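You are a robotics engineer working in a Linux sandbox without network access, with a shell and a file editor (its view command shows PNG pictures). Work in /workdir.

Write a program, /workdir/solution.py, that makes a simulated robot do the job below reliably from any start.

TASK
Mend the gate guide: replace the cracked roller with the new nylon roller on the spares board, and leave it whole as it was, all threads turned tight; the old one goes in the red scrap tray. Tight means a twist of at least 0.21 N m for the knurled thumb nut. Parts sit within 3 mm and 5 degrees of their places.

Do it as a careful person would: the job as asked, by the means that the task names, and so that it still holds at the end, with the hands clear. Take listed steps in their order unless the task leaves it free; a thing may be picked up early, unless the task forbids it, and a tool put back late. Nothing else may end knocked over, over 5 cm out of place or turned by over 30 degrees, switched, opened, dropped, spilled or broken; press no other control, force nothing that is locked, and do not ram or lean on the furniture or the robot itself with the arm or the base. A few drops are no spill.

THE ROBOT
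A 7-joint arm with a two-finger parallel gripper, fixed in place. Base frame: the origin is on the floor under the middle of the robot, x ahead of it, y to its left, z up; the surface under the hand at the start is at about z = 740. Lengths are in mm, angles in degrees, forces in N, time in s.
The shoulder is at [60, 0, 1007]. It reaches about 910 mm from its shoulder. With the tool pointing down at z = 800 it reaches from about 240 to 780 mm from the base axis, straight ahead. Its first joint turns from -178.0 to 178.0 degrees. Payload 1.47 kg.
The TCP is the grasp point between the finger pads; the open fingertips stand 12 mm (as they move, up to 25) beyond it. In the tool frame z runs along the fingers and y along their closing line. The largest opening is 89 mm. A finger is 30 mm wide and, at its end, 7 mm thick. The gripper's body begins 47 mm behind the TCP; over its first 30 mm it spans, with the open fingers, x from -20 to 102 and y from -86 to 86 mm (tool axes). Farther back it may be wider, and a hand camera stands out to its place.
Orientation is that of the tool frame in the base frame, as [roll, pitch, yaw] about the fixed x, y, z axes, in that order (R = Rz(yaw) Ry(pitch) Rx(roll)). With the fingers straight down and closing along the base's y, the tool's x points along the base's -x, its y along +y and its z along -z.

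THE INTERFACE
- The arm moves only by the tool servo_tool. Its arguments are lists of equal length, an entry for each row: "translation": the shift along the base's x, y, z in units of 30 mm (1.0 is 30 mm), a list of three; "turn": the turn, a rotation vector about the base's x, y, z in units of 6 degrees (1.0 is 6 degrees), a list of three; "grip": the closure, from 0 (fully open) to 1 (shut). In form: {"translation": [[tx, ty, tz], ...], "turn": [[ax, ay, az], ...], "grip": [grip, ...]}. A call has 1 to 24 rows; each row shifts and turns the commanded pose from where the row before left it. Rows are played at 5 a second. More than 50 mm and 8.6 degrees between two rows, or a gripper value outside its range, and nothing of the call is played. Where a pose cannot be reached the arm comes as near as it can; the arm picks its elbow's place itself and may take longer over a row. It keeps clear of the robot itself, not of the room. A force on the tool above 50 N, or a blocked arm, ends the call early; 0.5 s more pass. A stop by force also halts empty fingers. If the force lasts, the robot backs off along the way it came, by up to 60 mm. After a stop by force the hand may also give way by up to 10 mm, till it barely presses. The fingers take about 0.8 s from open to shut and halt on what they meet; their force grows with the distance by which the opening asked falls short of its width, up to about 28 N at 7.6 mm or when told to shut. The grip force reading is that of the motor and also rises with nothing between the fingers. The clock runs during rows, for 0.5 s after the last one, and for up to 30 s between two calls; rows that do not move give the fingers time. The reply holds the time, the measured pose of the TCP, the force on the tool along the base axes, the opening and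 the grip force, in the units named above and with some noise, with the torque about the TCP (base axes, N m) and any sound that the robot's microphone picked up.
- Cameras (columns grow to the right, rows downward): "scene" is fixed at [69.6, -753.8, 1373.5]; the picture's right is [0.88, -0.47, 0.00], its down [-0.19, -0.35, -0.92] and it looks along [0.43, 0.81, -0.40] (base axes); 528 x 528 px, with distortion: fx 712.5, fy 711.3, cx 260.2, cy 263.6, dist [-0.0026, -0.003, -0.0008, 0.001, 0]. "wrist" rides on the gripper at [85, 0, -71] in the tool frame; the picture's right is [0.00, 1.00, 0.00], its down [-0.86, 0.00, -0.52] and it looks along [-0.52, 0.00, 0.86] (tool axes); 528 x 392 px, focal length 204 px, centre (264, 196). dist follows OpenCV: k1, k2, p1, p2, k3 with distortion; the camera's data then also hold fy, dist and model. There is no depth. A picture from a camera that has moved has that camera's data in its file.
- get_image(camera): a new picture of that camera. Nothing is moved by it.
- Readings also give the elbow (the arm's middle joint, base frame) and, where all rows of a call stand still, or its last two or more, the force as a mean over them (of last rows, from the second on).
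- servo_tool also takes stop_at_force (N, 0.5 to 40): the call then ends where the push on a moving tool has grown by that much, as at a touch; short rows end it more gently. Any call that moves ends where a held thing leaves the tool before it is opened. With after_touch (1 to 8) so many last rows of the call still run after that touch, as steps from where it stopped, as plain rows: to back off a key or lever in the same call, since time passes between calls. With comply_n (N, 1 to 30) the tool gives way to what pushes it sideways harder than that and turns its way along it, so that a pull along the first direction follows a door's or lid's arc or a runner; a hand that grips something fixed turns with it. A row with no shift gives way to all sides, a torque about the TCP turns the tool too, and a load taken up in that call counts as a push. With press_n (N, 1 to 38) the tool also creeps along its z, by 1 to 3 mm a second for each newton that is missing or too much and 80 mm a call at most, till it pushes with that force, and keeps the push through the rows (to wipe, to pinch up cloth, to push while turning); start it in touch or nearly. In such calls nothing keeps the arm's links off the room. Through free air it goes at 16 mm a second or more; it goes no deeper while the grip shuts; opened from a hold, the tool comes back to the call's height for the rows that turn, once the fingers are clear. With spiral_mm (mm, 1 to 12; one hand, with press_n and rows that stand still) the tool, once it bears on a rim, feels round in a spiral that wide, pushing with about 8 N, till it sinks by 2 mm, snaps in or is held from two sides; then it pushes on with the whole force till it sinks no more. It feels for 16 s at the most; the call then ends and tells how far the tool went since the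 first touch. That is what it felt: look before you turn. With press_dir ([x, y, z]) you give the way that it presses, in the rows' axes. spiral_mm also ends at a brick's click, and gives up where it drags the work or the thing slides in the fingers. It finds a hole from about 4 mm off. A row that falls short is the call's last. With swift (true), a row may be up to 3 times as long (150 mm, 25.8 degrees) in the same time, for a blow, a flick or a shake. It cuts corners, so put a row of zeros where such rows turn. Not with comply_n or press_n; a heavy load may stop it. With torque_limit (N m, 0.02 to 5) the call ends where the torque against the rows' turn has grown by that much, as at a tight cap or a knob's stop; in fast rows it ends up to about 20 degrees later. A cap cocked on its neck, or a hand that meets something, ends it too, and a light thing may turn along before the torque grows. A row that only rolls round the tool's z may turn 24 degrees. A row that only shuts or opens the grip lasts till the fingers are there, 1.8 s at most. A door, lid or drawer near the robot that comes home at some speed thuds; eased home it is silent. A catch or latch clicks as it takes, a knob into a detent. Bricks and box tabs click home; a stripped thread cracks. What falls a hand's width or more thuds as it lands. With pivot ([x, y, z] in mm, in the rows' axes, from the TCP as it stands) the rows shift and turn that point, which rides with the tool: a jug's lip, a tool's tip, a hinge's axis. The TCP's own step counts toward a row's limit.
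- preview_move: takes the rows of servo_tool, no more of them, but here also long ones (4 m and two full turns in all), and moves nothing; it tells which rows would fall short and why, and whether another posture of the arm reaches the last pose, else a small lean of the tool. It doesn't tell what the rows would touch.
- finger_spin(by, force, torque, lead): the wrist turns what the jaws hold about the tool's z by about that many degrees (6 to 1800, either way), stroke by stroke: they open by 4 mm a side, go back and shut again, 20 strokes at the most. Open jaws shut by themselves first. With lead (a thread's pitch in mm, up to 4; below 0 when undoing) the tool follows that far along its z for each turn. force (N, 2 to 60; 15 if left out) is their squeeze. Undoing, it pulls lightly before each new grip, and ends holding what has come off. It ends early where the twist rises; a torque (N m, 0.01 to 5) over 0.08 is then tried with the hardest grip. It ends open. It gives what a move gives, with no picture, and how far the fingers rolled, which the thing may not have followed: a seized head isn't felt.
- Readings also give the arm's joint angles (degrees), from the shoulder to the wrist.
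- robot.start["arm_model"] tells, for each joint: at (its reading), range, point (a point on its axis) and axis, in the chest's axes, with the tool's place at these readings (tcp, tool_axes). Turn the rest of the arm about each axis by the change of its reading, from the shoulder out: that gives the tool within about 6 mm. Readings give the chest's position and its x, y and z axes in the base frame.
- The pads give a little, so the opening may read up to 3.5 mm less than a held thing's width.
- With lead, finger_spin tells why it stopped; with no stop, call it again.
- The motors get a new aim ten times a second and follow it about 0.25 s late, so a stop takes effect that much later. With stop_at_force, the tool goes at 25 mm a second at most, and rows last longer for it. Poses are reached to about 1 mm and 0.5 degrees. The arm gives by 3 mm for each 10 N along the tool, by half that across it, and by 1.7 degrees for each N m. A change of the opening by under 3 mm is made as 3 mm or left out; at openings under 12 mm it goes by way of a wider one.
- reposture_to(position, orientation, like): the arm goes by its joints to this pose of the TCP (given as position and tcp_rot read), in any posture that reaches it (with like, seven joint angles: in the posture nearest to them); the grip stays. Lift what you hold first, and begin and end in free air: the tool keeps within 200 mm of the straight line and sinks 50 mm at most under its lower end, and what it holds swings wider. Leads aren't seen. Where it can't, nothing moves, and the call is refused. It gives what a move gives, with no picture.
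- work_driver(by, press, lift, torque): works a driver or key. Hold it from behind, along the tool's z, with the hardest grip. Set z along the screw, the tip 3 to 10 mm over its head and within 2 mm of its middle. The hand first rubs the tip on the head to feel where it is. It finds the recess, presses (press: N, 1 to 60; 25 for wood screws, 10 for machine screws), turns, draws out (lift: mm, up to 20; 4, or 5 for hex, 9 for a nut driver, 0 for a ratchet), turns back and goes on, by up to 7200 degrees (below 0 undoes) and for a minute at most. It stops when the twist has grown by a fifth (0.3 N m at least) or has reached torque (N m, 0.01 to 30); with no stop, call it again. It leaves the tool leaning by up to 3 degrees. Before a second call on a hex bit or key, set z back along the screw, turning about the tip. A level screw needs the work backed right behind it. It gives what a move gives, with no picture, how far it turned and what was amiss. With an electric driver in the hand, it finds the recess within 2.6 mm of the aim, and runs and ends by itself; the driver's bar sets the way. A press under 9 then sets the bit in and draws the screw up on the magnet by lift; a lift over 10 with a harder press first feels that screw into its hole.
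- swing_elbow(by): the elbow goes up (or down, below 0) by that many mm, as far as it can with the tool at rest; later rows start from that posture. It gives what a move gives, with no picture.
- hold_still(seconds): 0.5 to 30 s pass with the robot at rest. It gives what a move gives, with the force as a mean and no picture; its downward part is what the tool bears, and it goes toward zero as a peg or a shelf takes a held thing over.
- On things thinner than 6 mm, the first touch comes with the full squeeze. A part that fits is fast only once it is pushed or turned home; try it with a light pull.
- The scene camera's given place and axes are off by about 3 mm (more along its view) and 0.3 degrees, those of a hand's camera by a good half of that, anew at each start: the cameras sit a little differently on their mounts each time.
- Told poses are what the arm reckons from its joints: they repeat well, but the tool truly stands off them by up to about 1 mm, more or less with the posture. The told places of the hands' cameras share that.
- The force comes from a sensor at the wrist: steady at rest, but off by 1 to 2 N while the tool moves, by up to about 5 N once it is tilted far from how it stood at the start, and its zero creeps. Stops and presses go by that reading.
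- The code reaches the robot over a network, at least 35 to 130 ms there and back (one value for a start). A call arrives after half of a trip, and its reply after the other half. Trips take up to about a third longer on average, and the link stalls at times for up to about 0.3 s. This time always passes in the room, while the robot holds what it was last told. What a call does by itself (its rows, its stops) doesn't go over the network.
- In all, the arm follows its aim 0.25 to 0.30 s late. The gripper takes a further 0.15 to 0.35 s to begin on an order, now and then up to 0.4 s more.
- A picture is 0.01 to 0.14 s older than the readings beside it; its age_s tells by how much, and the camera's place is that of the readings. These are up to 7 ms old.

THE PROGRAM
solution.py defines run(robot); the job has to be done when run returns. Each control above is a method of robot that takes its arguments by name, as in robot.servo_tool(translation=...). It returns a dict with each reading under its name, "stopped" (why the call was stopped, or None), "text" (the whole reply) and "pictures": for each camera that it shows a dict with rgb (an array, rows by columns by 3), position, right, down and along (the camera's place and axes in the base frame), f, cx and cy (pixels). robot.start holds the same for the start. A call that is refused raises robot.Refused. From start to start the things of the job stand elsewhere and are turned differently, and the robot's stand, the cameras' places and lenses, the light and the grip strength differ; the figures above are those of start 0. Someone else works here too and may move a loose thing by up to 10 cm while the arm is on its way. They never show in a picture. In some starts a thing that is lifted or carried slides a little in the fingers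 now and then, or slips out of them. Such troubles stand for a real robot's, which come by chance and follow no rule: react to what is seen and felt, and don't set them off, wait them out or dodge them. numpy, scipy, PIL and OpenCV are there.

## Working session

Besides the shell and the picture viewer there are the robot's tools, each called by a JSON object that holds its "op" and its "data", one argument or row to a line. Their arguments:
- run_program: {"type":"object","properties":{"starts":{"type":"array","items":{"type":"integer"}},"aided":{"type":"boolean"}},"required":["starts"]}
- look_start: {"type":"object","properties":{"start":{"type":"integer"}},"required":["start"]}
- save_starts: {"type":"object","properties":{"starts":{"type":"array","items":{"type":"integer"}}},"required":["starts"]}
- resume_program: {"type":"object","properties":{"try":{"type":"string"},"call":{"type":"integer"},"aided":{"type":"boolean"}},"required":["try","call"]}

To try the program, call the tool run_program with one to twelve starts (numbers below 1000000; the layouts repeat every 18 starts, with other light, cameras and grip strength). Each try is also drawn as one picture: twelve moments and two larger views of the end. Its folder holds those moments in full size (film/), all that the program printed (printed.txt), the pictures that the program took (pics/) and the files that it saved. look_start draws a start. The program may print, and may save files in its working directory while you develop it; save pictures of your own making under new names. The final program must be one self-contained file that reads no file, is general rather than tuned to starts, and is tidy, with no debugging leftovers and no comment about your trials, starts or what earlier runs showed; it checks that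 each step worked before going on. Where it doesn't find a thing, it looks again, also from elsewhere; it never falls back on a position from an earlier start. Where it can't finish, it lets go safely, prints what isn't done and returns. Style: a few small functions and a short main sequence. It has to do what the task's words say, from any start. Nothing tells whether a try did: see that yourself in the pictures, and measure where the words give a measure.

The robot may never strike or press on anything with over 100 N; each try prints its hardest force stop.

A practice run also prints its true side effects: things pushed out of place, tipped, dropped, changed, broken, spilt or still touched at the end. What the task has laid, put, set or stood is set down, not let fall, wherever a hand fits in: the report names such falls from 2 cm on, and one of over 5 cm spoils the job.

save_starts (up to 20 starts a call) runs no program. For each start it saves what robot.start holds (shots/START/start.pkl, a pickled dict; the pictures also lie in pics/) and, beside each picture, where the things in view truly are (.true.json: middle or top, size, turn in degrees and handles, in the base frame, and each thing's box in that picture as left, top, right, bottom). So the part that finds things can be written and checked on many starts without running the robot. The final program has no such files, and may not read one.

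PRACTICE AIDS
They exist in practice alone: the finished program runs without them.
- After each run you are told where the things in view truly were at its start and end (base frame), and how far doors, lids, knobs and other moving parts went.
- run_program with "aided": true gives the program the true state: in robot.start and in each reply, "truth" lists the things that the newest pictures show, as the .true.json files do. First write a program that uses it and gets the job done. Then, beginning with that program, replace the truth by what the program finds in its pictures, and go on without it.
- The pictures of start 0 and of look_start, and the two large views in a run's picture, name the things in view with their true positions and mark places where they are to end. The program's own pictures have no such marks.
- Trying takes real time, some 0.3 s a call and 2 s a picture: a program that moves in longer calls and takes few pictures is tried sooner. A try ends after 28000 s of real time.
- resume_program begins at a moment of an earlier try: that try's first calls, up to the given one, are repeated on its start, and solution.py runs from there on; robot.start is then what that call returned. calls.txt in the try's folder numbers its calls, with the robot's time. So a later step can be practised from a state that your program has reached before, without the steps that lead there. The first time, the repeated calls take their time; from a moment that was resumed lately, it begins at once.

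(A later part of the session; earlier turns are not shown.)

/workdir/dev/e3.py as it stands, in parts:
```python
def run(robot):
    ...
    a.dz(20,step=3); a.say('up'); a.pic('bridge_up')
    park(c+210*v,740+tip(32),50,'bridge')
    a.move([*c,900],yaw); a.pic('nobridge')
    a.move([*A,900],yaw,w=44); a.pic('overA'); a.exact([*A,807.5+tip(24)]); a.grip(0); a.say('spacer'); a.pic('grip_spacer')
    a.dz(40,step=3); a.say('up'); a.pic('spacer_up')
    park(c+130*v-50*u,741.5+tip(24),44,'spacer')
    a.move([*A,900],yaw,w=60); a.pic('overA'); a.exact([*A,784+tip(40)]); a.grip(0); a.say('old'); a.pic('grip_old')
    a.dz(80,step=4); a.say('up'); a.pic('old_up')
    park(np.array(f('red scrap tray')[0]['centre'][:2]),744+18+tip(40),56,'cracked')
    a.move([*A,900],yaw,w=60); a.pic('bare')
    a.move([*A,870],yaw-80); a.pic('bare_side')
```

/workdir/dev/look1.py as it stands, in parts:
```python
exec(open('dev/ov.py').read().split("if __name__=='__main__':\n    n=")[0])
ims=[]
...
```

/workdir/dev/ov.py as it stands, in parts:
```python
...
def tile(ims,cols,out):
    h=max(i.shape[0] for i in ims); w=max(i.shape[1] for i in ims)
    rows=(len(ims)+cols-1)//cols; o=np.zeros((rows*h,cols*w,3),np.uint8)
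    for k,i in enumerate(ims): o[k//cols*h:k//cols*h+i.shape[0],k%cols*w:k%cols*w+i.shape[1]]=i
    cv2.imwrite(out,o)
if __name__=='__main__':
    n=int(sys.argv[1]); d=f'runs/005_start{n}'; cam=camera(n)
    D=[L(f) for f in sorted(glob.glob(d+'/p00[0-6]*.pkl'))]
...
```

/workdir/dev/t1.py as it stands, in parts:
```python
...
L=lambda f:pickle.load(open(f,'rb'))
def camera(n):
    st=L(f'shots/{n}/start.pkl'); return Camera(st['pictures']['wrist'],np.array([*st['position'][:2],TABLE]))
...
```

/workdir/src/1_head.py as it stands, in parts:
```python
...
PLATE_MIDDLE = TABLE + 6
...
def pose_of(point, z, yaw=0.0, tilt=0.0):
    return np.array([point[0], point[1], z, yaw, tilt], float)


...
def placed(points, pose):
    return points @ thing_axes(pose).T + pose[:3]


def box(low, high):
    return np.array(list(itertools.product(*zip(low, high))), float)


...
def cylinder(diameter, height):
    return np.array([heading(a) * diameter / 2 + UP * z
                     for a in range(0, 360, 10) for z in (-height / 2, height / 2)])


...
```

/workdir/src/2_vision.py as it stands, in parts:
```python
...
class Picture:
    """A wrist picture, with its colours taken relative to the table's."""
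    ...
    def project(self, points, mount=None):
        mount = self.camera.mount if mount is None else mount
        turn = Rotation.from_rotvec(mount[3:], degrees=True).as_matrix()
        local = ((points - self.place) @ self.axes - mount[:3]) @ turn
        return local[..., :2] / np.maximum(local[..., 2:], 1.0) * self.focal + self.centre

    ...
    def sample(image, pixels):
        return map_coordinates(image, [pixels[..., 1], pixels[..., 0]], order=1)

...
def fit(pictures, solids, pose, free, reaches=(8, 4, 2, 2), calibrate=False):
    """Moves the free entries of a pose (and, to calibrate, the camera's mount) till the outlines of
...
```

View /tmp/o.png

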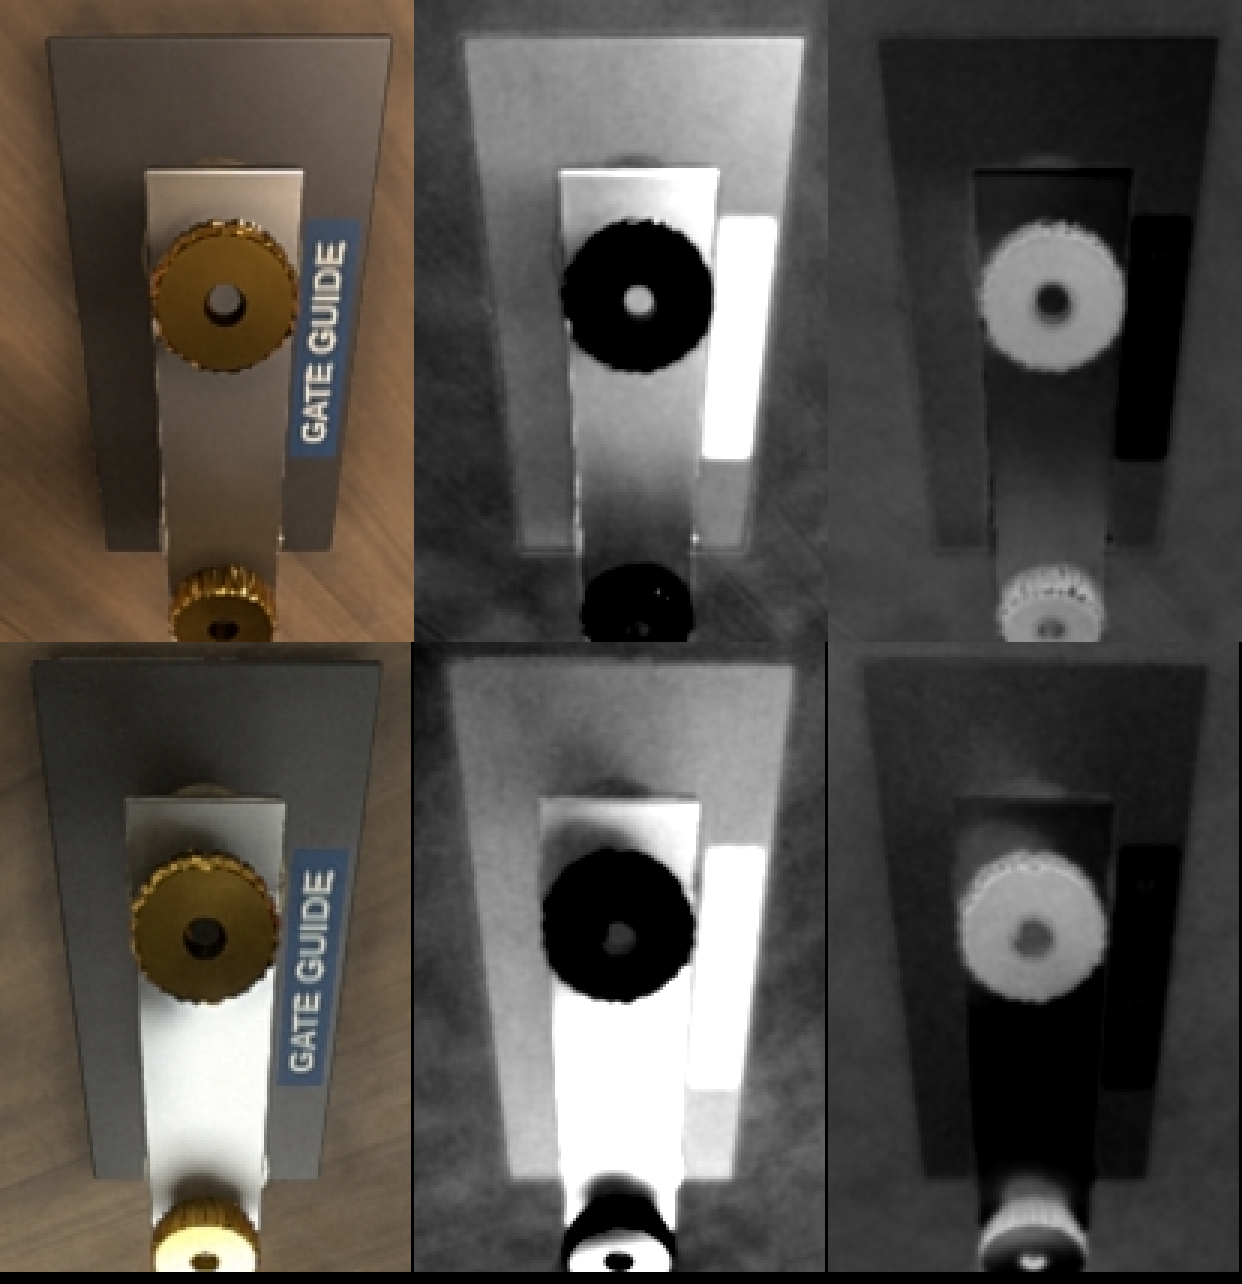

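```bash
cd /workdir && cat > dev/bundle.py <<'EOF'
exec(open('dev/t1.py').read().split("if __name__")[0])
MODE=sys.argv[1]
def outline(self, solid, pose, colour, reach):
        pixels = self.project(placed(solid, pose))
        hull = cv2.convexHull(pixels.astype(np.float32), returnPoints=False).ravel()
        hull = np.r_[hull, hull[0]]
        sides = np.diff(pixels[hull], axis=0)
        ends = np.r_[0, np.cumsum(np.linalg.norm(sides, axis=1))]
        steps = np.arange(0.5, ends[-1], max(2.0, ends[-1] / 250))
        points = np.column_stack([np.interp(steps, ends, solid[hull, k]) for k in range(3)])
        normals = sides[np.searchsorted(ends, steps) - 1][:, ::-1] * [1, -1]
        normals /= np.linalg.norm(normals, axis=1, keepdims=True)
        at = self.project(placed(points, pose))
        offsets = np.arange(-reach - 1.5, reach + 1.6, 0.5)
        lines = at[:, None] + normals[:, None] * offsets[:, None]
        clear = self.sample(self.visible, lines).min(1) > 0.9
        along = normals[:, None, ::-1] * [1, -1]
        if reach>3 or MODE=='chroma':
            profile = sum(self.sample(self.edges[colour], lines + k * along) for k in (-1, 0, 1)) / 3
            drop, offsets = profile[:, :-4] - profile[:, 4:], offsets[2:-2]; th=0.035
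        else:
            prof=np.stack([sum(self.sample(self.raw[...,c], lines + k * along) for k in (-1, 0, 1)) / 3 for c in range(3)],-1)
            if MODE=='rgb': drop=np.linalg.norm(prof[:,1:-3]-prof[:,3:-1],axis=2)/prof.mean((1,2))[:,None]
            if MODE=='sqrt': prof=np.sqrt(prof); drop=2*np.linalg.norm(prof[:,1:-3]-prof[:,3:-1],axis=2)/prof.mean((1,2))[:,None]
            if MODE=='dir':
                ins=np.stack([self.sample(self.raw[...,c], at-2.5*normals) for c in range(3)],-1); out=np.stack([self.sample(self.raw[...,c], at+2.5*normals) for c in range(3)],-1)
                dd=ins-out; dd/=np.linalg.norm(dd,axis=1,keepdims=True)+1e-6
                drop=((prof[:,1:-3]-prof[:,3:-1])*dd[:,None]).sum(2)/prof.mean((1,2))[:,None]
            offsets=offsets[2:-2]; th=0.08
        best = np.argmax(drop[:, 1:-1], axis=1) + 1
        before, peak, after = (drop[np.arange(len(drop)), best + k] for k in (-1, 0, 1))
        off = offsets[best] + 0.25 * (after - before) / np.maximum(2 * peak - before - after, 1e-6)
        off[(peak < th) | (peak < np.maximum(before, after))] = np.nan
        return points[clear], normals[clear], (at + normals * off[:, None])[clear], off[clear]
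Picture.outline=outline
# unit solids; dims: L,W,ztop,zbot, D,ntop,nbot,off , BL,BW,btop,bbot
U=box((-.5,-.5,0),(.5,.5,1)); CY=cylinder(1,1)+[0,0,.5]
def real(k,pts,d):
    if k==0: return pts*[d[0],d[1],d[2]-d[3]]+[0,0,d[3]-PLATE_MIDDLE]
    if k==3: return pts*[d[8],d[9],d[10]-d[11]]+[0,0,d[11]-PLATE_MIDDLE]
    return pts*[d[4],d[4],d[5]-d[6]]+[(1 if k==1 else -1)*45,0,d[6]-PLATE_MIDDLE]
def unit(k,pts,d):
    o=real(k,np.zeros((1,3)),d); return (pts-o)/(real(k,np.ones((1,3)),d)-o)
d=np.array([190,100,752,740,30,843,833,45,136,32,827,819.]); d0=d.copy()
S=[]
for dd in sorted(glob.glob('runs/005_*')):
    n=int(dd.split('start')[1]); cam=camera(n)
    D=[L(f) for f in sorted(glob.glob(dd+'/p00[1-6]*.pkl'))]
    P=[Picture(cam,x,x['w']) for x in D]
    for p,x in zip(P,D): p.raw=x['rgb'].astype(np.float32)
    tr=[t for t in D[0]['truth'] if t['name']=='gate guide base'][0]
    S.append(dict(n=n,cam=cam,P=P,g=pose_of(tr['centre'],PLATE_MIDDLE,tr['yaw']),tr=tr))
common=np.zeros(6)
for it,reach in enumerate((8,5,3,2,2,1.5)):
    KS=(0,1,2) if reach>3 else (0,1,2,3)
    for s in S:
        s['o']=[]
        for p in s['P']:
            for k in KS:
                pts,nn,e,off=p.outline(real(k,CY if k in(1,2) else U,d),s['g'],'brass' if k in(1,2) else 'grey',reach)
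                ok=np.isfinite(off); s['o'].append((p,k,unit(k,pts[ok],d),nn[ok],e[ok],len(off)))
    def res(s,d,v):
        g=s['g'].copy(); g[[0,1,3]]=v[:3]
        return [((p.project(placed(real(k,u,d),g),v[3:])-e)*nn).sum(1) for p,k,u,nn,e,_ in s['o']]
    ex=np.array([1.7,1.7,3,.2,.2,.2])
    def f(x):
        out=[0.05*(x[:12]-d0)]
        for i,s in enumerate(S):
            v=x[12+9*i:21+9*i]; out+=res(s,x[:12],v)+[np.tile(.15*v[3:]/ex,20)]
        return np.concatenate(out)
    x=np.concatenate([d]+[np.r_[s['g'][[0,1,3]],s['cam'].mount] for s in S])
    # gauss-newton with IRLS
    for _ in range(3):
        r=f(x); J=np.zeros((len(r),len(x)),np.float32)
        lens=[sum(len(o[2]) for o in s['o'])+120 for s in S]; st=12+np.r_[0,np.cumsum(lens)]
        for j in range(12):
            y=x.copy(); y[j]+=.01; J[:,j]=(f(y)-r)/.01
        for j in range(9):
            y=x.copy(); y[12+j::9]+=.01; c=(f(y)-r)/.01
            for i in range(len(S)): J[st[i]:st[i+1],12+9*i+j]=c[st[i]:st[i+1]]
        w=1/(1+(r/(reach/4))**2); J=J.astype(float)
        x-=np.linalg.solve((J*w[:,None]).T@J+1e-6*np.eye(len(x)),(J*w[:,None]).T@r)
    d=x[:12]
    for i,s in enumerate(S): s['g'][[0,1,3]]=x[12+9*i:15+9*i]; s['cam'].mount=x[15+9*i:21+9*i]
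    print(reach,d)
for i,s in enumerate(S):
    R=res(s,d,x[12+9*i:21+9*i])
    print(s['n'],'err',s['g'][:2]-s['tr']['centre'][:2],'%.2f'%(s['g'][3]-s['tr']['yaw']),'mount',s['cam'].mount,'mad',np.array([np.median(np.abs(np.concatenate([r for r,o in zip(R,s['o']) if o[1]==k]))) for k in range(4)]),
       'found',np.array([sum(len(o[2]) for o in s['o'] if o[1]==k)/sum(o[5] for o in s['o'] if o[1]==k) for k in range(4)]))
print('mean mount',np.mean([s['cam'].mount for s in S],0))
for name,ks in(('plate',(0,)),('nuts',(1,2)),('bridge',(3,))):
    E=[]
    for s in S:
        for p in s['P']:
            g,q=fit([p],[(real(k,CY if k in(1,2) else U,d),'brass' if k in(1,2) else 'grey') for k in ks],s['g'],(0,1,3),(2,2,1.5)); E.append((g-s['g'])[[0,1,3]])
    E=np.array(E); print(name,'rms',np.sqrt((E**2).mean(0)),'max',np.abs(E).max(0))
EOF
(python3 dev/bundle.py chroma > /tmp/b1 2>&1 & python3 dev/bundle.py rgb > /tmp/b2 2>&1; wait; python3 dev/bundle.py dir >/tmp/b3 2>&1); tail -n 16 /tmp/b1 /tmp/b2 /tmp/b3
```

```text
==> /tmp/b1 <==
2 [187.32  98.41 749.68 750.82  28.53 841.75 834.64  45.   135.35  32.38 826.44 826.56]
1.5 [187.39  98.53 751.18 749.6   28.52 841.61 834.48  45.   135.37  32.37 826.42 826.27]
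1 err [-0.22  0.67] -0.09 mount [-1.98  1.43 -0.55  0.06 -0.1  -0.03] mad [0.27 0.26 0.34 0.29] found [0.75 0.92 0.98 0.65]
10 err [-0.1  -0.37] -0.07 mount [-0.28 -1.63 -2.16 -0.09  0.15  0.08] mad [0.3  0.33 0.34 0.25] found [0.72 0.91 0.91 0.68]
11 err [ 0.18 -2.26] -0.20 mount [-0.59 -1.25 -2.8  -0.03  0.    0.03] mad [0.32 0.36 0.37 0.24] found [0.79 0.95 0.92 0.71]
12 err [0.24 1.77] -0.13 mount [ 0.61  1.93 -1.74 -0.17  0.04  0.01] mad [0.33 0.31 0.42 0.35] found [0.74 0.94 0.91 0.69]
14 err [-1.14  0.99] -0.02 mount [ 0.82 -0.08  1.19 -0.05  0.01 -0.05] mad [0.34 0.42 0.48 0.43] found [0.76 0.86 0.9  0.68]
15 err [ 0.64 -0.73] -0.55 mount [ 0.72  0.61 -0.36 -0.16  0.32  0.1 ] mad [0.25 0.31 0.3  0.22] found [0.73 0.91 0.9  0.69]
2 err [-0.39 -0.35] 0.26 mount [-0.79  0.62  1.81  0.25 -0.05 -0.02] mad [0.32 0.28 0.24 0.29] found [0.78 0.93 0.91 0.72]
5 err [-1.99 -1.47] 0.06 mount [ 1.54  0.19  2.46  0.05 -0.   -0.02] mad [0.45 0.37 0.34 0.35] found [0.79 0.99 0.91 0.69]
8 err [-0.59 -0.68] -0.15 mount [ 0.69 -1.21 -2.79  0.05  0.08  0.01] mad [0.27 0.36 0.33 0.3 ] found [0.75 0.97 0.93 0.71]
9 err [0.13 0.74] -0.40 mount [ 1.03 -0.01  1.85 -0.03  0.04 -0.04] mad [0.34 0.29 0.27 0.29] found [0.73 0.91 0.9  0.7 ]
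mean mount [ 0.18  0.06 -0.31 -0.01  0.05  0.01]
plate rms [0.45 0.4  0.25] max [1.13 1.62 1.09]
nuts rms [0.27 0.22 0.19] max [1.08 0.59 0.66]
bridge rms [0.27 0.32 0.25] max [1.08 0.85 0.79]

==> /tmp/b2 <==
2 [187.86  98.18 752.01 748.52  28.86 841.72 833.31  45.   135.37  31.98 826.31 826.1 ]
1.5 [187.72  98.13 752.18 748.61  28.91 841.69 833.22  45.   135.34  31.98 826.31 826.12]
1 err [-0.04  0.67] -0.11 mount [-2.58  1.45 -0.33  0.12  0.11  0.08] mad [0.45 0.35 0.44 0.3 ] found [0.89 0.96 0.95 0.88]
10 err [ 0.03 -0.28] -0.03 mount [-0.41 -1.4  -1.89  0.03  0.16  0.1 ] mad [0.5  0.42 0.41 0.36] found [0.79 0.93 0.92 0.86]
11 err [ 0.44 -2.2 ] -0.32 mount [-0.83 -1.13 -2.55  0.07  0.08  0.08] mad [0.42 0.44 0.43 0.28] found [0.88 0.97 0.94 0.9 ]
12 err [0.27 1.56] -0.25 mount [ 0.46  1.04 -0.79 -0.38  0.1   0.04] mad [0.5  0.4  0.38 0.37] found [0.82 0.91 0.92 0.88]
14 err [-0.75  0.93] -0.08 mount [ 0.95 -0.8   1.12 -0.24 -0.03 -0.06] mad [0.54 0.57 0.52 0.43] found [0.89 0.95 0.91 0.92]
15 err [ 0.8 -0.7] -0.55 mount [ 0.24  0.95 -0.37 -0.03  0.44  0.18] mad [0.53 0.37 0.41 0.27] found [0.84 0.97 0.94 0.91]
2 err [-0.27 -0.3 ] 0.30 mount [-0.82  0.98  1.8   0.39 -0.06 -0.02] mad [0.55 0.39 0.35 0.31] found [0.86 0.97 0.96 0.91]
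5 err [-1.87 -1.51] -0.04 mount [ 1.13 -0.04  2.07 -0.    0.11  0.04] mad [0.56 0.45 0.37 0.3 ] found [0.9  0.92 0.95 0.88]
8 err [-0.41 -0.75] -0.20 mount [ 0.77 -1.32 -2.59  0.05  0.07  0.01] mad [0.5  0.5  0.38 0.26] found [0.91 0.96 0.95 0.93]
9 err [0.24 0.74] -0.30 mount [ 1.32 -0.41  2.41 -0.09 -0.07 -0.1 ] mad [0.57 0.37 0.39 0.33] found [0.82 0.92 0.9  0.87]
mean mount [ 0.02 -0.07 -0.11 -0.01  0.09  0.04]
plate rms [0.6  0.7  0.38] max [1.75 2.25 1.24]
nuts rms [0.29 0.24 0.22] max [0.89 1.02 0.84]
bridge rms [0.21 0.45 0.16] max [0.7  2.37 0.86]

==> /tmp/b3 <==
2 [187.49  98.2  752.88 754.    29.01 841.91 834.09  45.   135.3   31.95 826.74 826.48]
1.5 [187.49  98.24 755.38 753.08  29.07 841.83 833.95  45.   135.31  31.96 826.63 826.54]
1 err [0.   0.67] -0.17 mount [-2.59  0.98 -0.32 -0.08  0.12  0.1 ] mad [0.43 0.3  0.39 0.32] found [0.82 0.96 0.94 0.85]
10 err [ 0.08 -0.28] -0.03 mount [-0.46 -1.24 -2.14  0.04  0.17  0.11] mad [0.49 0.34 0.43 0.38] found [0.72 0.93 0.94 0.85]
11 err [ 0.44 -2.22] -0.29 mount [-0.89 -0.78 -2.84  0.12  0.11  0.07] mad [0.38 0.39 0.48 0.32] found [0.81 0.96 0.94 0.89]
12 err [0.25 1.56] -0.29 mount [ 0.56  1.37 -1.23 -0.33  0.06  0.02] mad [0.65 0.35 0.38 0.36] found [0.76 0.95 0.92 0.86]
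14 err [-0.84  0.79] -0.10 mount [ 0.92 -0.82  1.48 -0.26 -0.01 -0.07] mad [0.59 0.54 0.51 0.47] found [0.84 0.95 0.89 0.9 ]
15 err [ 0.85 -0.69] -0.52 mount [ 0.58  1.19 -0.43  0.01  0.34  0.13] mad [0.52 0.36 0.39 0.31] found [0.75 0.98 0.92 0.9 ]
2 err [-0.26 -0.3 ] 0.32 mount [-0.66  1.32  1.75  0.46 -0.11 -0.05] mad [0.56 0.33 0.32 0.3 ] found [0.79 0.96 0.94 0.89]
5 err [-1.89 -1.51] -0.03 mount [ 1.26 -0.17  1.85 -0.09  0.07  0.  ] mad [0.46 0.47 0.33 0.3 ] found [0.8  0.93 0.94 0.87]
8 err [-0.4  -0.65] -0.18 mount [ 0.81 -1.2  -2.96  0.04  0.05 -0.  ] mad [0.63 0.52 0.36 0.33] found [0.88 0.94 0.95 0.9 ]
9 err [0.25 0.81] -0.33 mount [ 1.28 -0.31  2.13 -0.12 -0.05 -0.09] mad [0.65 0.34 0.39 0.33] found [0.74 0.91 0.9  0.85]
mean mount [ 0.08  0.03 -0.27 -0.02  0.08  0.02]
plate rms [0.65 0.68 0.51] max [1.83 1.78 1.35]
nuts rms [0.26 0.23 0.22] max [0.91 0.89 0.79]
bridge rms [0.22 0.34 0.19] max [0.66 1.46 0.8 ]
```

```bash
cd /workdir && cat dev/e4.py; cat runs/005_start11/log.txt 2>/dev/null | cut -c1-260 | head -20; python3 - <<'EOF'
import pickle,glob,numpy as np
for n in (11,5,12,1):
    st=pickle.load(open(f'shots/{n}/start.pkl','rb'))
    print(n,st['chest position'],st['chest axes'])
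    for f in sorted(glob.glob(f'runs/005_start{n}/p00[0-6]*.pkl')):
        x=pickle.load(open(f,'rb'))
        R=x['R']; print(' ',x['tcp'],(R.T@(x['position']-x['tcp'])).round(1),[(t['centre'],t['yaw']) for t in x['truth'] if 'base' in t['name'] or 'nut' in t['name']],x['f'],x.get('dist'),x['age_s'])
EOF
```

```text
def hd(a): return np.array([math.cos(math.radians(a)),math.sin(math.radians(a))])
SH=np.array([60,0,1007.])
def bearing(p): return math.degrees(math.atan2(p[1],p[0]-60))
def need(p,lean):
    R=down(bearing(p),lean); return np.linalg.norm(p-247*R[:,2]-76*R[:,0]-SH)
def run(robot):
    a=Arm(robot); T=robot.start['truth']
    f=lambda n:[t for t in T if t['name']==n]
    base=f('gate guide base')[0]; c=np.array(base['centre'][:2]); b=bearing(c)
    yaw=b+wrap(base['yaw']-b); u=hd(yaw); v=hd(yaw-90)
    a.move([*(c-110*hd(b)),1060],b,lean=30); a.say('over'); a.pic('over')
    a.move([*c,930],b,lean=0); a.pic('cal')
    a.move([*c,930],b+135); a.pic('cal')
    a.move([*c,930],b+70); a.pic('cal')
    a.move([*c,930],b-70); a.pic('cal')
    a.move([*c,930],b-135); a.pic('cal')
    a.move([*c,890],yaw); p=a.pic('cal'); a.say('cal')
    def spare(tag):
        L=[t for t in a.pic(tag)['truth'] if t['name']=='nylon roller' and np.linalg.norm(np.array(t['centre'][:2])-c)>60]
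        log(tag,[(t['centre'],t['yaw'],t['tilt']) for t in L],'tcp',a.p,a.last['gripper_width'],a.last['wrist_force'],a.extra())
        return np.array(L[0]['centre']) if L else None
    s=[np.array(t['centre']) for t in f('nylon roller') if t['centre'][2]<780][0]
    def plan(s):
        G=s+[0,0,7]
        for lean in range(25,61,5):
            R=down(bearing(s),lean); P=G-10*R[:,2]
            if need(P,lean)<643: break
        return P,lean,R
    P,lean,R=plan(s); log('lean',lean,need(P,lean))
    a.toz(930); a.move([*(P-120*R[:,2])[:2],930],bearing(s),lean=lean,w=64); a.say('pre')
    for k in range(2):
        s2=spare('pre'); s=s if s2 is None else s2
        P,lean,R=plan(s); a.move(P-70*R[:,2],bearing(s),lean=lean)
    a.exact(P,step=15); a.say('at'); a.grip(0); a.say('grip'); spare('grip')
    a.move(P-30*R[:,2]+[0,0,10],step=10); spare('lift')
    K=c+140*v
    a.move([*a.cp[:2]-40*hd(bearing(s)),900]); spare('up')
    a.move([*K,900],bearing(K)); spare('carried')
    z=P[2]-s[2]+760
    a.toz(z+10); a.toz(z-10,step=2,stop_at_force=2); a.say('set'); a.grip(64); a.move(a.cp-50*a.cR[:,2]); 
    a.move([*K,830],yaw,lean=0); s=spare('parked')
    for k in range(3):
        if s is None or abs(s[2]-760)>2: break
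        a.exact([*s[:2],758+tip(40)]); a.grip(0); spare('grip')
        a.dz(30); spare('lift'); a.toz(890); spare('up'); a.move([*(K+60*u),890]); spare('carried'); a.move([*K,890]); spare('back')
        a.toz(792); a.toz(770,step=2,stop_at_force=2); a.say('set'); a.grip(64); a.toz(830); s=spare('parked')
over t 4.8 p [559.9, 128.9, 1059.1] rot [-179.9, -30.0, 14.3] F [0.3, -0.2, 0.2] M [0.04, 0.02, 0.02] w 88.8 0.0 j7 10.2 
cal t 24.3 p [666.2, 155.9, 889.4] rot [179.9, 0.1, -53.8] F [0.0, -0.1, 0.1] M [0.0, 0.0, 0.0] w 88.8 0.1 j7 51.6 
lean 25 637.5767928536789
pre t 28.2 p [702.2, 403.4, 930.1] rot [179.7, -25.0, 32.3] F [0.7, 0.2, 0.3] M [-0.02, 0.08, 0.0] w 64.0 0.0 j7 -10.8 
pre [([750.0, 433.0, 775.0], 1.0, 0)] tcp [702.2 403.4 930.1] 64.0 [0.7, 0.2, 0.3] 
pre [([750.0, 433.0, 775.0], 1.0, 0)] tcp [719.9 414.6 854.5] 64.0 [0.9, 0.4, -1.0] 
at t 33.8 p [746.4, 430.6, 790.7] rot [179.9, -25.0, 32.2] F [0.2, 0.1, -0.2] M [0.0, 0.01, 0.0] w 64.0 0.0 j7 -8.1 
grip t 35.5 p [746.6, 430.4, 791.0] rot [179.9, -25.0, 32.2] F [0.1, 0.1, 0.0] M [0.01, -0.01, -0.01] w 39.7 28.0 j7 -8.2 mean force: [0.14, 0.08, -0.07]
grip [([750.0, 434.0, 775.0], 1.0, 0)] tcp [746.6 430.4 791. ] 39.7 [0.1, 0.1, 0.0] mean force: [0.14, 0.08, -0.07]
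lift [([738.0, 428.0, 812.0], 1.0, 0)] tcp [735.3 423.8 827.8] 39.7 [0.3, 0.3, -0.7] 
up [([704.0, 407.0, 884.0], 1.0, 0)] tcp [701.  401.9 897.2] 39.7 [0.3, 0.0, -1.5] 
carried [([557.0, 78.0, 883.0], -22.0, 0)] tcp [553.   75.4 899.5] 39.7 [-0.2, 0.1, -0.5] 
set t 43.8 p [553.3, 74.9, 783.2] rot [-179.9, -24.9, 8.7] F [0.2, 0.1, -0.2] M [-0.02, -0.02, -0.01] w 39.2 28.0 j7 -45.9 stopped in row 3: the force on the tool changed by as much as was asked; the commanded pose now lies on the row's line, as far along as t
parked [([557.0, 77.0, 760.0], -24.0, 0)] tcp [553.2  76.7 830.4] 64.3 [0.3, 0.0, -0.2] 
grip [([558.0, 78.0, 760.0], -24.0, 0)] tcp [557.3  77.2 782.4] 39.7 [0.2, 0.3, 0.1] mean force: [0.2, 0.23, -0.03]
lift [([558.0, 77.0, 790.0], -24.0, 0)] tcp [556.9  77.3 811.7] 39.7 [0.4, 0.4, -1.0] 
up [([558.0, 77.0, 867.0], -24.0, 0)] tcp [557.2  76.8 889.5] 39.7 [0.1, 0.7, -1.4] 
carried [([590.0, 26.0, 868.0], -24.0, 0)] tcp [589.3  26.6 890.1] 39.7 [0.0, 0.3, -0.6] 
back [([554.0, 75.0, 867.0], -24.0, 0)] tcp [554.1  74.6 889.7] 39.7 [0.2, 0.3, -0.2] 
set t 61.3 p [554.9, 74.4, 782.4] rot [179.9, 0.1, -53.8] F [0.1, 0.0, -0.1] M [-0.03, 0.02, 0.0] w 39.7 27.5 j7 36.3 stopped in row 7: the force on the tool changed by as much as was asked; the commanded pose now lies on the row's line, as far along as the to
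11 [-0.1, 0.1, 1007.1] [[1.0, 0.0004, 0.0], [-0.0004, 1.0, 0.0], [0.0, 0.0, 1.0]]
  [ 559.9  128.9 1059.1] [ 84.9   0.5 -70.6] [([667.0, 157.0, 789.0], -54.0), ([641.0, 193.0, 835.0], -54.0), ([694.0, 121.0, 835.0], -54.0)] 203.6 None 0.036
  [666.3 155.7 930.5] [ 84.8   1.2 -68.6] [([667.0, 157.0, 789.0], -54.0), ([641.0, 193.0, 835.0], -54.0), ([694.0, 121.0, 835.0], -54.0)] 203.6 None 0.027
  [665.6 156.1 929.5] [ 84.7  -0.6 -70.2] [([667.0, 157.0, 789.0], -54.0), ([641.0, 193.0, 835.0], -54.0), ([694.0, 121.0, 835.0], -54.0)] 203.6 None 0.04
  [666.  155.8 928.4] [ 84.1  -0.3 -70.5] [([667.0, 157.0, 789.0], -54.0), ([641.0, 193.0, 835.0], -54.0), ([694.0, 121.0, 835.0], -54.0)] 203.6 None 0.033
  [666.2 156.3 928.7] [ 86.1   0.9 -70.6] [([667.0, 157.0, 789.0], -54.0), ([641.0, 193.0, 835.0], -54.0), ([694.0, 121.0, 835.0], -54.0)] 203.6 None 0.022
  [666.2 155.7 929.1] [ 86.   -0.6 -70.5] [([667.0, 157.0, 789.0], -54.0), ([641.0, 193.0, 835.0], -54.0), ([694.0, 121.0, 835.0], -54.0)] 203.6 None 0.029
  [666.2 155.9 889.4] [ 85.8   0.3 -70.5] [([667.0, 157.0, 789.0], -54.0), ([641.0, 193.0, 835.0], -54.0), ([694.0, 121.0, 835.0], -54.0)] 203.6 None 0.043
5 [-0.1, 0.1, 1007.0] [[1.0, 0.0, 0.0], [0.0, 1.0, 0.0], [0.0, 0.0, 1.0]]
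  [ 162.3 -378.9 1059.2] [ 85.4   1.1 -70.4] [([190.0, -486.0, 789.0], -116.0), ([210.0, -446.0, 835.0], -116.0), ([170.0, -526.0, 835.0], -116.0)] 203.6 None 0.088
  [ 190.5 -486.2  929.8] [ 85.3   1.  -70.6] [([190.0, -486.0, 789.0], -116.0), ([210.0, -446.0, 835.0], -116.0), ([170.0, -526.0, 835.0], -116.0)] 203.6 None 0.084
  [ 190.1 -486.   929.7] [ 84.2  -0.2 -70.3] [([190.0, -486.0, 789.0], -116.0), ([210.0, -446.0, 835.0], -116.0), ([170.0, -526.0, 835.0], -116.0)] 203.6 None 0.08
  [ 190.  -486.2  930.1] [ 84.3   0.5 -70.4] [([190.0, -486.0, 789.0], -116.0), ([210.0, -446.0, 835.0], -116.0), ([170.0, -526.0, 835.0], -116.0)] 203.6 None 0.07
  [ 190.  -486.3  929.8] [ 85.9   0.1 -70.4] [([190.0, -486.0, 789.0], -116.0), ([210.0, -446.0, 835.0], -116.0), ([170.0, -526.0, 835.0], -116.0)] 203.6 None 0.079
  [ 189.8 -485.9  929.3] [ 85.4  -1.  -70.4] [([190.0, -486.0, 789.0], -116.0), ([210.0, -446.0, 835.0], -116.0), ([170.0, -526.0, 835.0], -116.0)] 203.6 None 0.07
  [ 189.9 -485.4  890.1] [ 86.5  -0.  -70.7] [([190.0, -486.0, 789.0], -116.0), ([210.0, -446.0, 835.0], -116.0), ([170.0, -526.0, 835.0], -116.0)] 203.6 None 0.078
12 [0.1, 0.1, 1007.0] [[1.0, 0.0, 0.0], [0.0, 1.0, 0.0], [0.0, 0.0, 1.0]]
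  [ 210.5 -363.6 1059.6] [ 84.4  -0.3 -71. ] [([251.0, -466.0, 789.0], -175.0), ([296.0, -462.0, 835.0], -175.0), ([206.0, -469.0, 835.0], -175.0)] 203.6 None 0.108
  [ 251.5 -465.9  929.2] [ 83.7  -0.1 -69.4] [([251.0, -466.0, 789.0], -175.0), ([296.0, -462.0, 835.0], -175.0), ([206.0, -469.0, 835.0], -175.0)] 203.6 None 0.097
  [ 251.3 -466.1  929.3] [ 85.8  -0.7 -70.6] [([251.0, -466.0, 789.0], -175.0), ([296.0, -462.0, 835.0], -175.0), ([206.0, -469.0, 835.0], -175.0)] 203.6 None 0.113
  [ 251.4 -466.   929.2] [ 84.9  -0.7 -70.4] [([251.0, -466.0, 789.0], -175.0), ([296.0, -462.0, 835.0], -175.0), ([206.0, -469.0, 835.0], -175.0)] 203.6 None 0.091
  [ 251.4 -465.7  929.4] [ 84.4   0.4 -70.6] [([251.0, -466.0, 789.0], -175.0), ([296.0, -462.0, 835.0], -175.0), ([206.0, -469.0, 835.0], -175.0)] 203.6 None 0.098
  [ 251.7 -465.6  929.7] [ 85.2   0.7 -70.6] [([251.0, -466.0, 789.0], -175.0), ([296.0, -462.0, 835.0], -175.0), ([206.0, -469.0, 835.0], -175.0)] 203.6 None 0.106
  [ 250.9 -465.4  888.7] [ 84.6   0.7 -71. ] [([251.0, -466.0, 789.0], -175.0), ([296.0, -462.0, 835.0], -175.0), ([206.0, -469.0, 835.0], -175.0)] 203.6 None 0.101
1 [0.0, -0.0, 1007.1] [[1.0, 0.0004, 0.0], [-0.0004, 1.0, 0.0], [0.0, 0.0, 1.0]]
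  [ 444.8  190.8 1059.9] [ 85.4  -1.  -70.1] [([542.0, 239.0, 789.0], -128.0), ([569.0, 274.0, 835.0], -128.0), ([514.0, 204.0, 835.0], -128.0)] 203.6 None 0.037
  [542.9 239.6 929.6] [ 85.9  -1.3 -70.1] [([542.0, 239.0, 789.0], -128.0), ([569.0, 274.0, 835.0], -128.0), ([514.0, 204.0, 835.0], -128.0)] 203.6 None 0.026
  [542.7 240.1 929.8] [ 85.3   1.4 -70.1] [([542.0, 239.0, 789.0], -128.0), ([569.0, 274.0, 835.0], -128.0), ([514.0, 204.0, 835.0], -128.0)] 203.6 None 0.022
  [543.  239.9 929.4] [ 86.2   0.7 -70.6] [([542.0, 239.0, 789.0], -128.0), ([569.0, 274.0, 835.0], -128.0), ([514.0, 204.0, 835.0], -128.0)] 203.6 None 0.025
  [543.  239.8 929.9] [ 84.4  -1.2 -70.4] [([542.0, 239.0, 789.0], -128.0), ([569.0, 274.0, 835.0], -128.0), ([514.0, 204.0, 835.0], -128.0)] 203.6 None 0.031
  [542.1 239.9 930.1] [ 83.7  -0.1 -70.3] [([542.0, 239.0, 789.0], -128.0), ([569.0, 274.0, 835.0], -128.0), ([514.0, 204.0, 835.0], -128.0)] 203.6 None 0.036
  [542.8 240.1 889.5] [ 83.8   0.2 -70.2] [([542.0, 239.0, 789.0], -128.0), ([569.0, 274.0, 835.0], -128.0), ([514.0, 204.0, 835.0], -128.0)] 203.6 None 0.03
```

```bash
cd /workdir && cat > dev/lay.py <<'EOF'
exec(open('dev/ov.py').read().split("if __name__=='__main__':\n    n=")[0])
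import json
ims=[]
for n in range(18):
    T={}
    for f in glob.glob(f'shots/{n}/**/*.true.json',recursive=True):
        j=json.load(open(f)); j=j if isinstance(j,list) else j.get('things',j)
        for t in j:
            if 'centre' in t: T[(t['name'],tuple(t['centre']))]=t
    im=np.full((400,300,3),255,np.uint8); P=lambda p:(int((p[0]+150)/4),int(200-p[1]/4))
    cv2.circle(im,P((60,0)),4,(0,0,0),-1); cv2.circle(im,P((60,0)),170,(200,200,200),1)
    for t in T.values():
        c={'leaflet':(255,0,0),'red scrap tray':(0,0,255),'spares board':(0,160,0),'gate guide base':(0,0,0)}.get(t['name'],(0,140,200))
        pts=placed(box((-.5,-.5,0),(.5,.5,0))*[*t['size'][:2],0],pose_of(t['centre'],0,t['yaw']))
        cv2.polylines(im,[cv2.convexHull(np.array([P(p) for p in pts]))],True,c,1)
    st=L(f'shots/{n}/start.pkl'); cv2.drawMarker(im,P(st['position']),(200,0,200),markerSize=8)
    cv2.putText(im,f"{n} z{st['position'][2]:.0f}",(5,15),0,.5,(0,0,0)); cv2.rectangle(im,(0,0),(299,399),(0,0,0)); ims.append(im)
tile(ims,6,'/tmp/o.png')
EOF
python3 dev/lay.py
```

```text
(no output)
```

View /tmp/o.png

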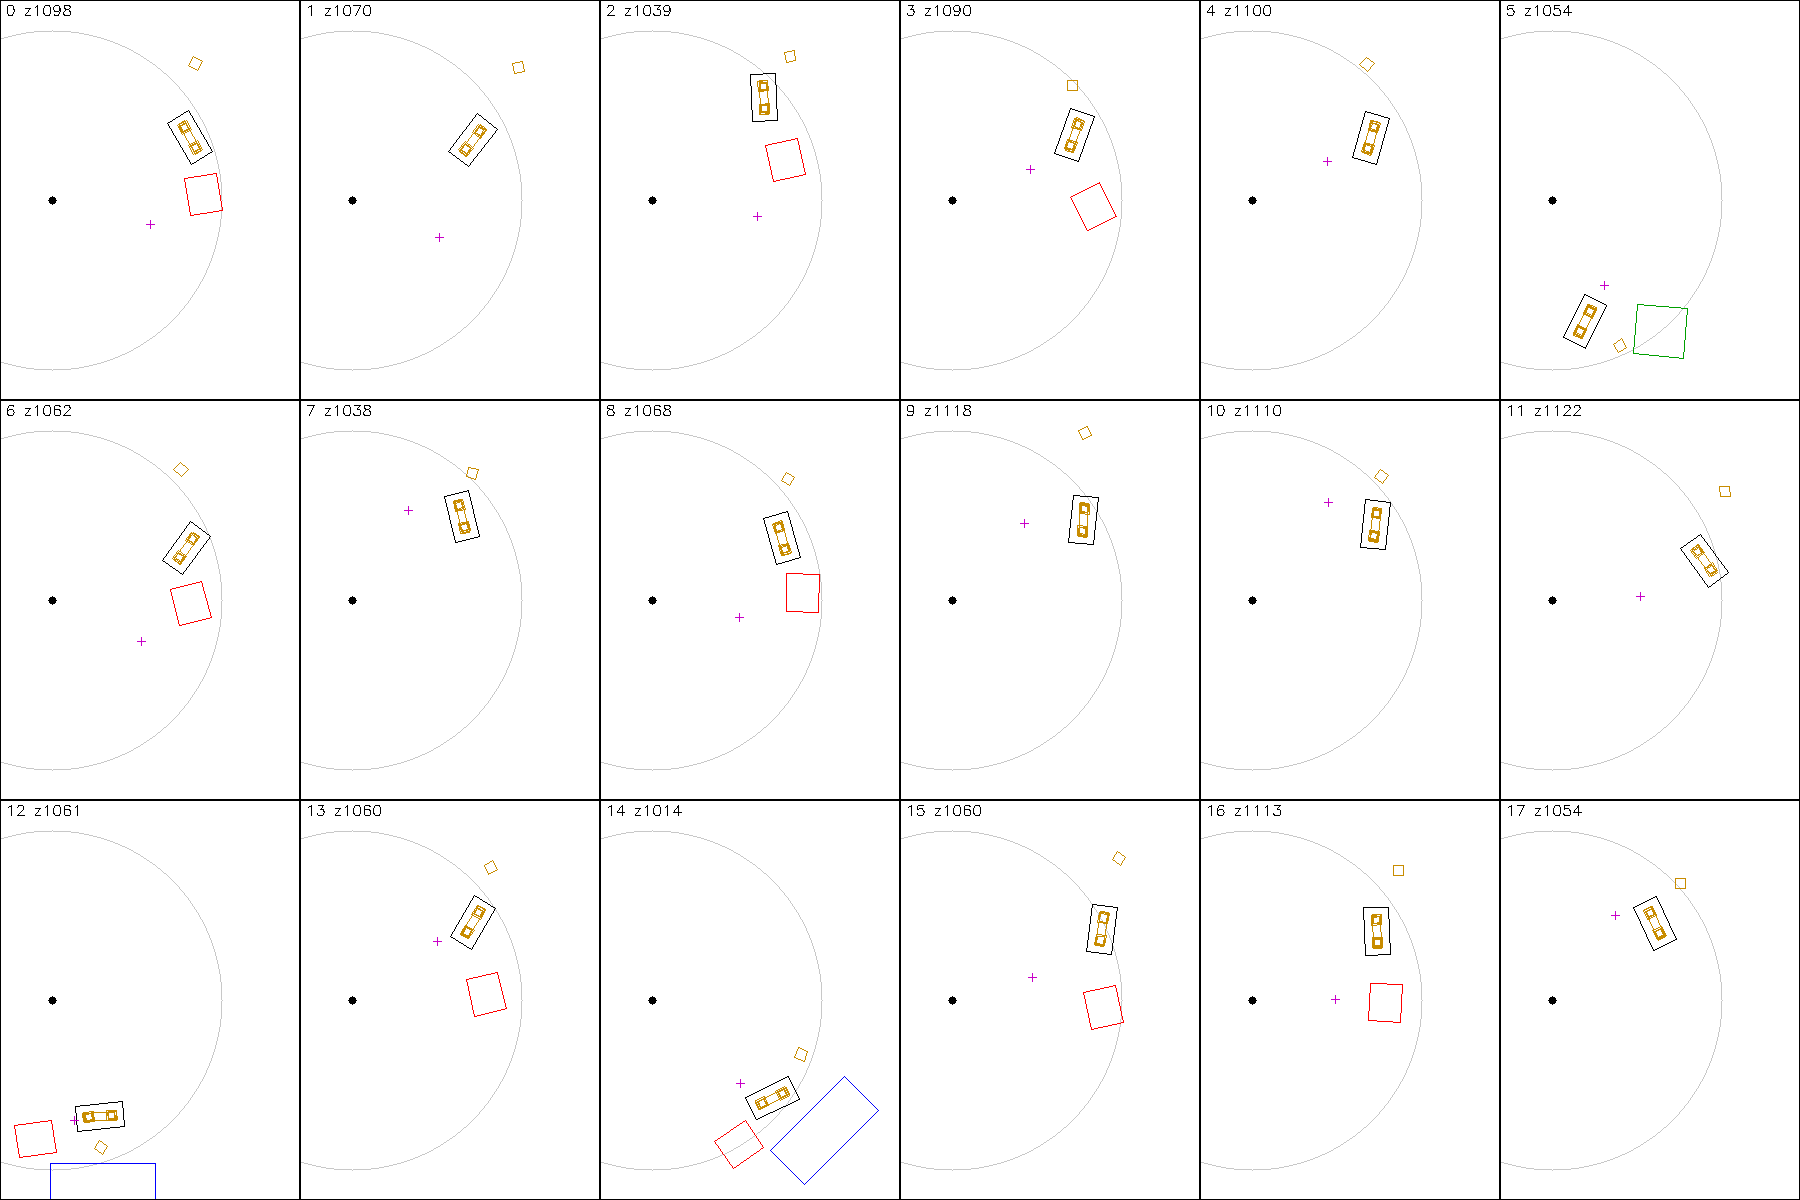

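```bash
cd /workdir && cat > dev/look2.py <<'EOF'
exec(open('dev/ov.py').read().split("if __name__=='__main__':\n    n=")[0])
ims=[]
for n in (1,2,5,8,9,10,11,12,14,15):
    x=L(f'runs/005_start{n}/p000_over.pkl'); im=x['rgb'][:,:,::-1].copy(); cv2.putText(im,str(n),(5,20),0,.7,(0,255,0),2); ims.append(im)
tile(ims,3,'/tmp/o.png')
EOF
python3 dev/look2.py
```

```text
(no output)
```

View /tmp/o.png

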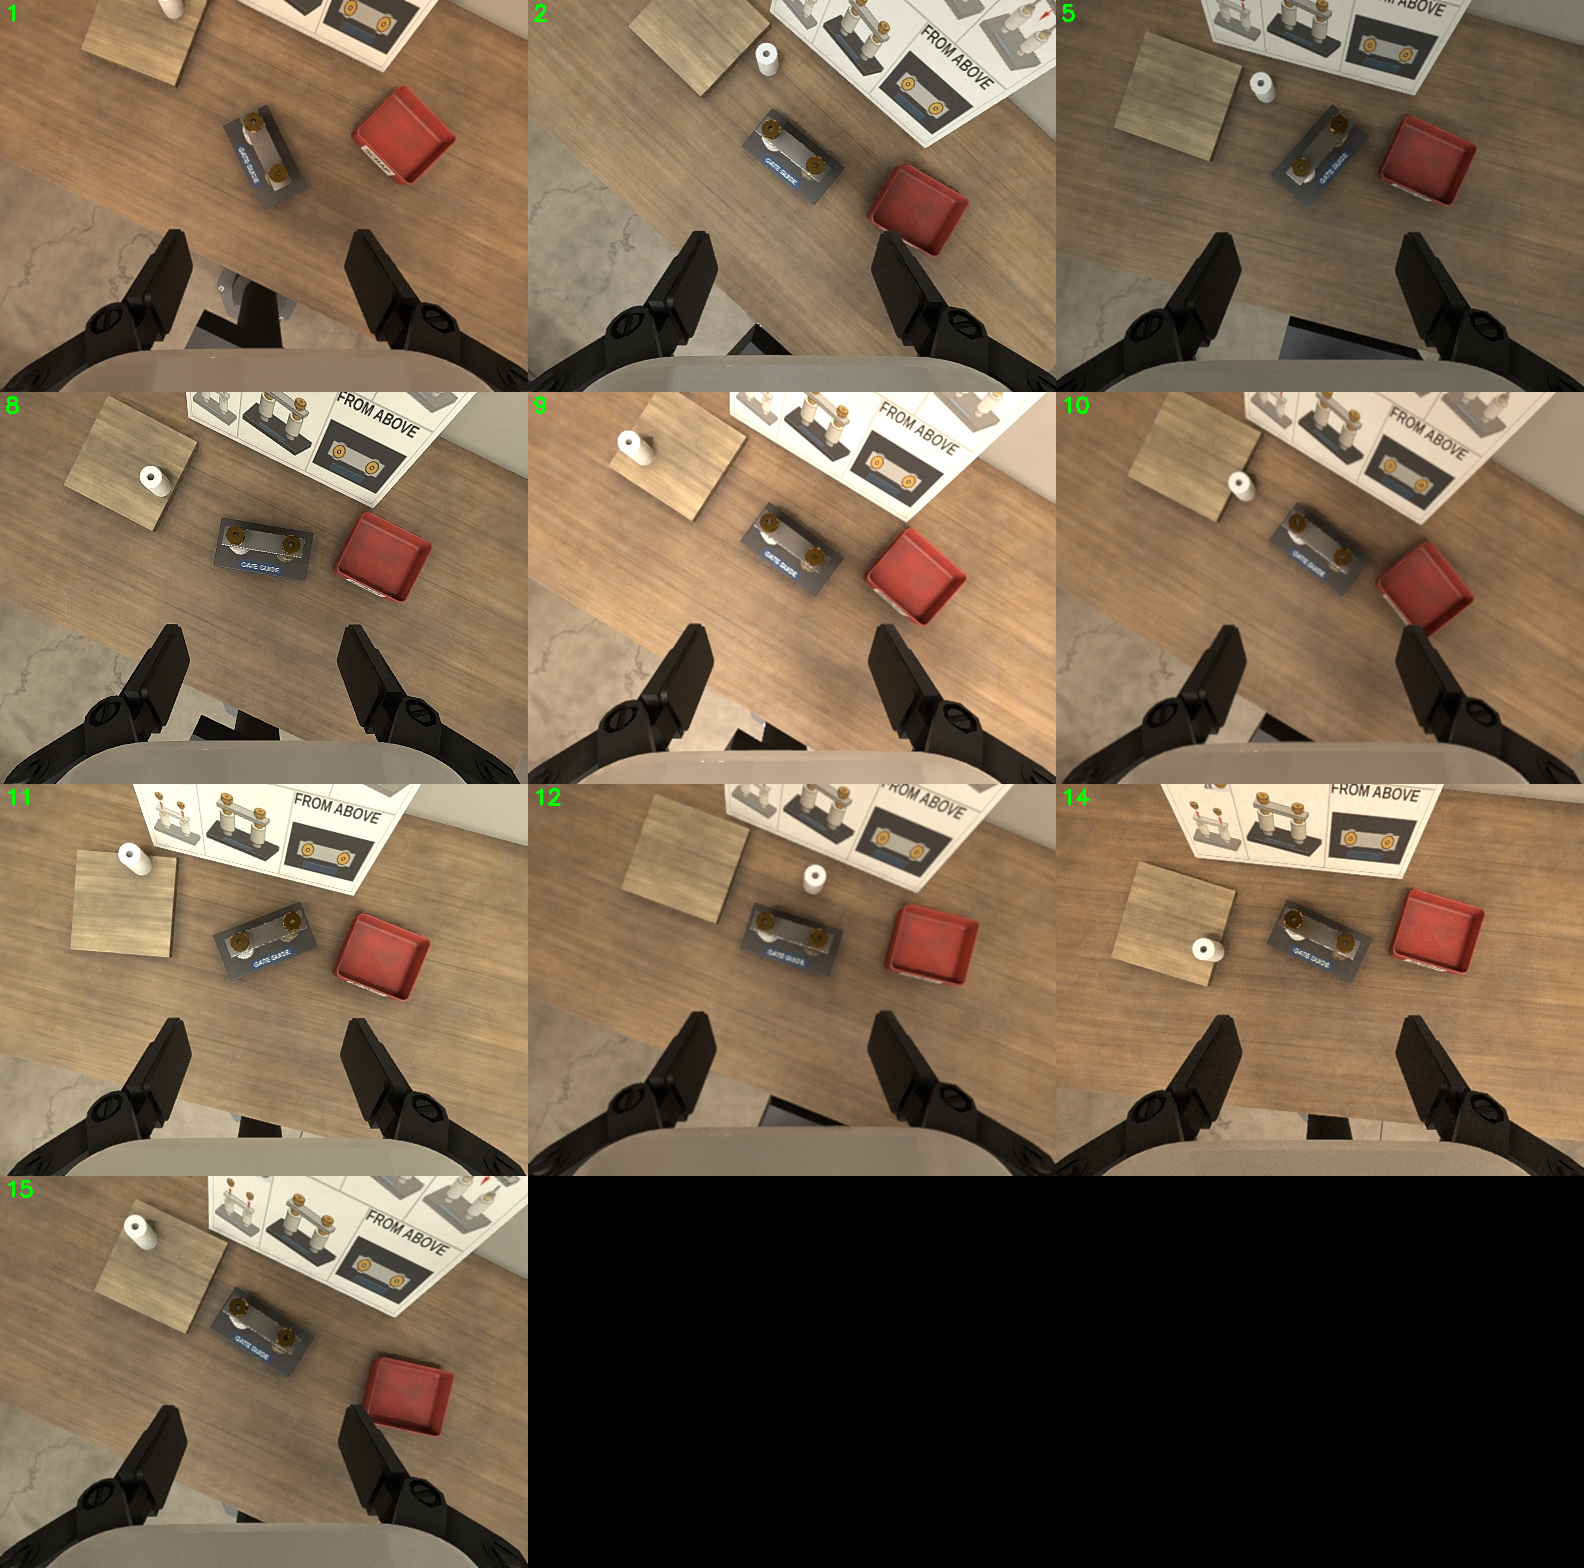

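```bash
cd /workdir && ls runs/006_start3 runs/004_start0 | tr '\n' ' '; cat > dev/look3.py <<'EOF'
exec(open('dev/ov.py').read().split("if __name__=='__main__':\n    n=")[0])
ims=[]
for n in (3,4,6,7,13,16):
    F=sorted(glob.glob(f'runs/006_start{n}/p*find.pkl'))[:2]+sorted(glob.glob(f'runs/006_start{n}/p*_g.pkl'))[5:6]
    for f in F:
        x=L(f); im=x['rgb'][:,:,::-1].copy(); cv2.putText(im,f[9:],(5,20),0,.5,(0,255,0),1); ims.append(im[:330])
tile(ims,3,'/tmp/o.png')
EOF
python3 dev/look3.py
```

```text
runs/004_start0: calls.txt film film.png log.txt p000_off.pkl p001_held_nut.pkl p002_set_nut.pkl p003_over_nut.pkl p004_off.pkl p005_held_nut.pkl p006_set_nut.pkl p007_over_nut.pkl p008_nonuts.pkl p009_grip_bridge.pkl p010_bridge_up.pkl p011_held_bridge.pkl p012_set_bridge.pkl p013_over_bridge.pkl p014_nobridge.pkl p015_overA.pkl p016_grip_spacer.pkl p017_spacer_up.pkl p018_held_spacer.pkl p019_set_spacer.pkl p020_over_spacer.pkl p021_overA.pkl p022_grip_old.pkl p023_old_up.pkl p024_held_cracked.pkl p025_set_cracked.pkl p026_over_cracked.pkl p027_bare.pkl p028_bare_side.pkl pics printed.txt solution.py  runs/006_start3: calls.txt film film.png log.txt p000_g.pkl p001_spin.pkl p002_spin.pkl p003_spin.pkl p004_spin.pkl p005_over_nut.pkl p006_g.pkl p007_spin.pkl p008_spin.pkl p009_spin.pkl p010_over_nut.pkl p011_g.pkl p012_over_bridge.pkl p013_g.pkl p014_over_spacer.pkl p015_g.pkl p016_g.pkl p017_find.pkl p018_grip_spa.pkl p019_g.pkl p020_find.pkl p021_grip_bri.pkl p022_held_bridge.pkl p023_g.pkl p024_find.pkl p025_grip_nut.pkl p026_seat.pkl p027_seat.pkl p028_spin.pkl p029_spin.pkl p030_spin.pkl p031_g.pkl p032_find.pkl p033_grip_nut.pkl p034_seat.pkl p035_seat.pkl p036_spin.pkl p037_spin.pkl p038_spin.pkl p039_end.pkl pics printed.txt solution.py 
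```

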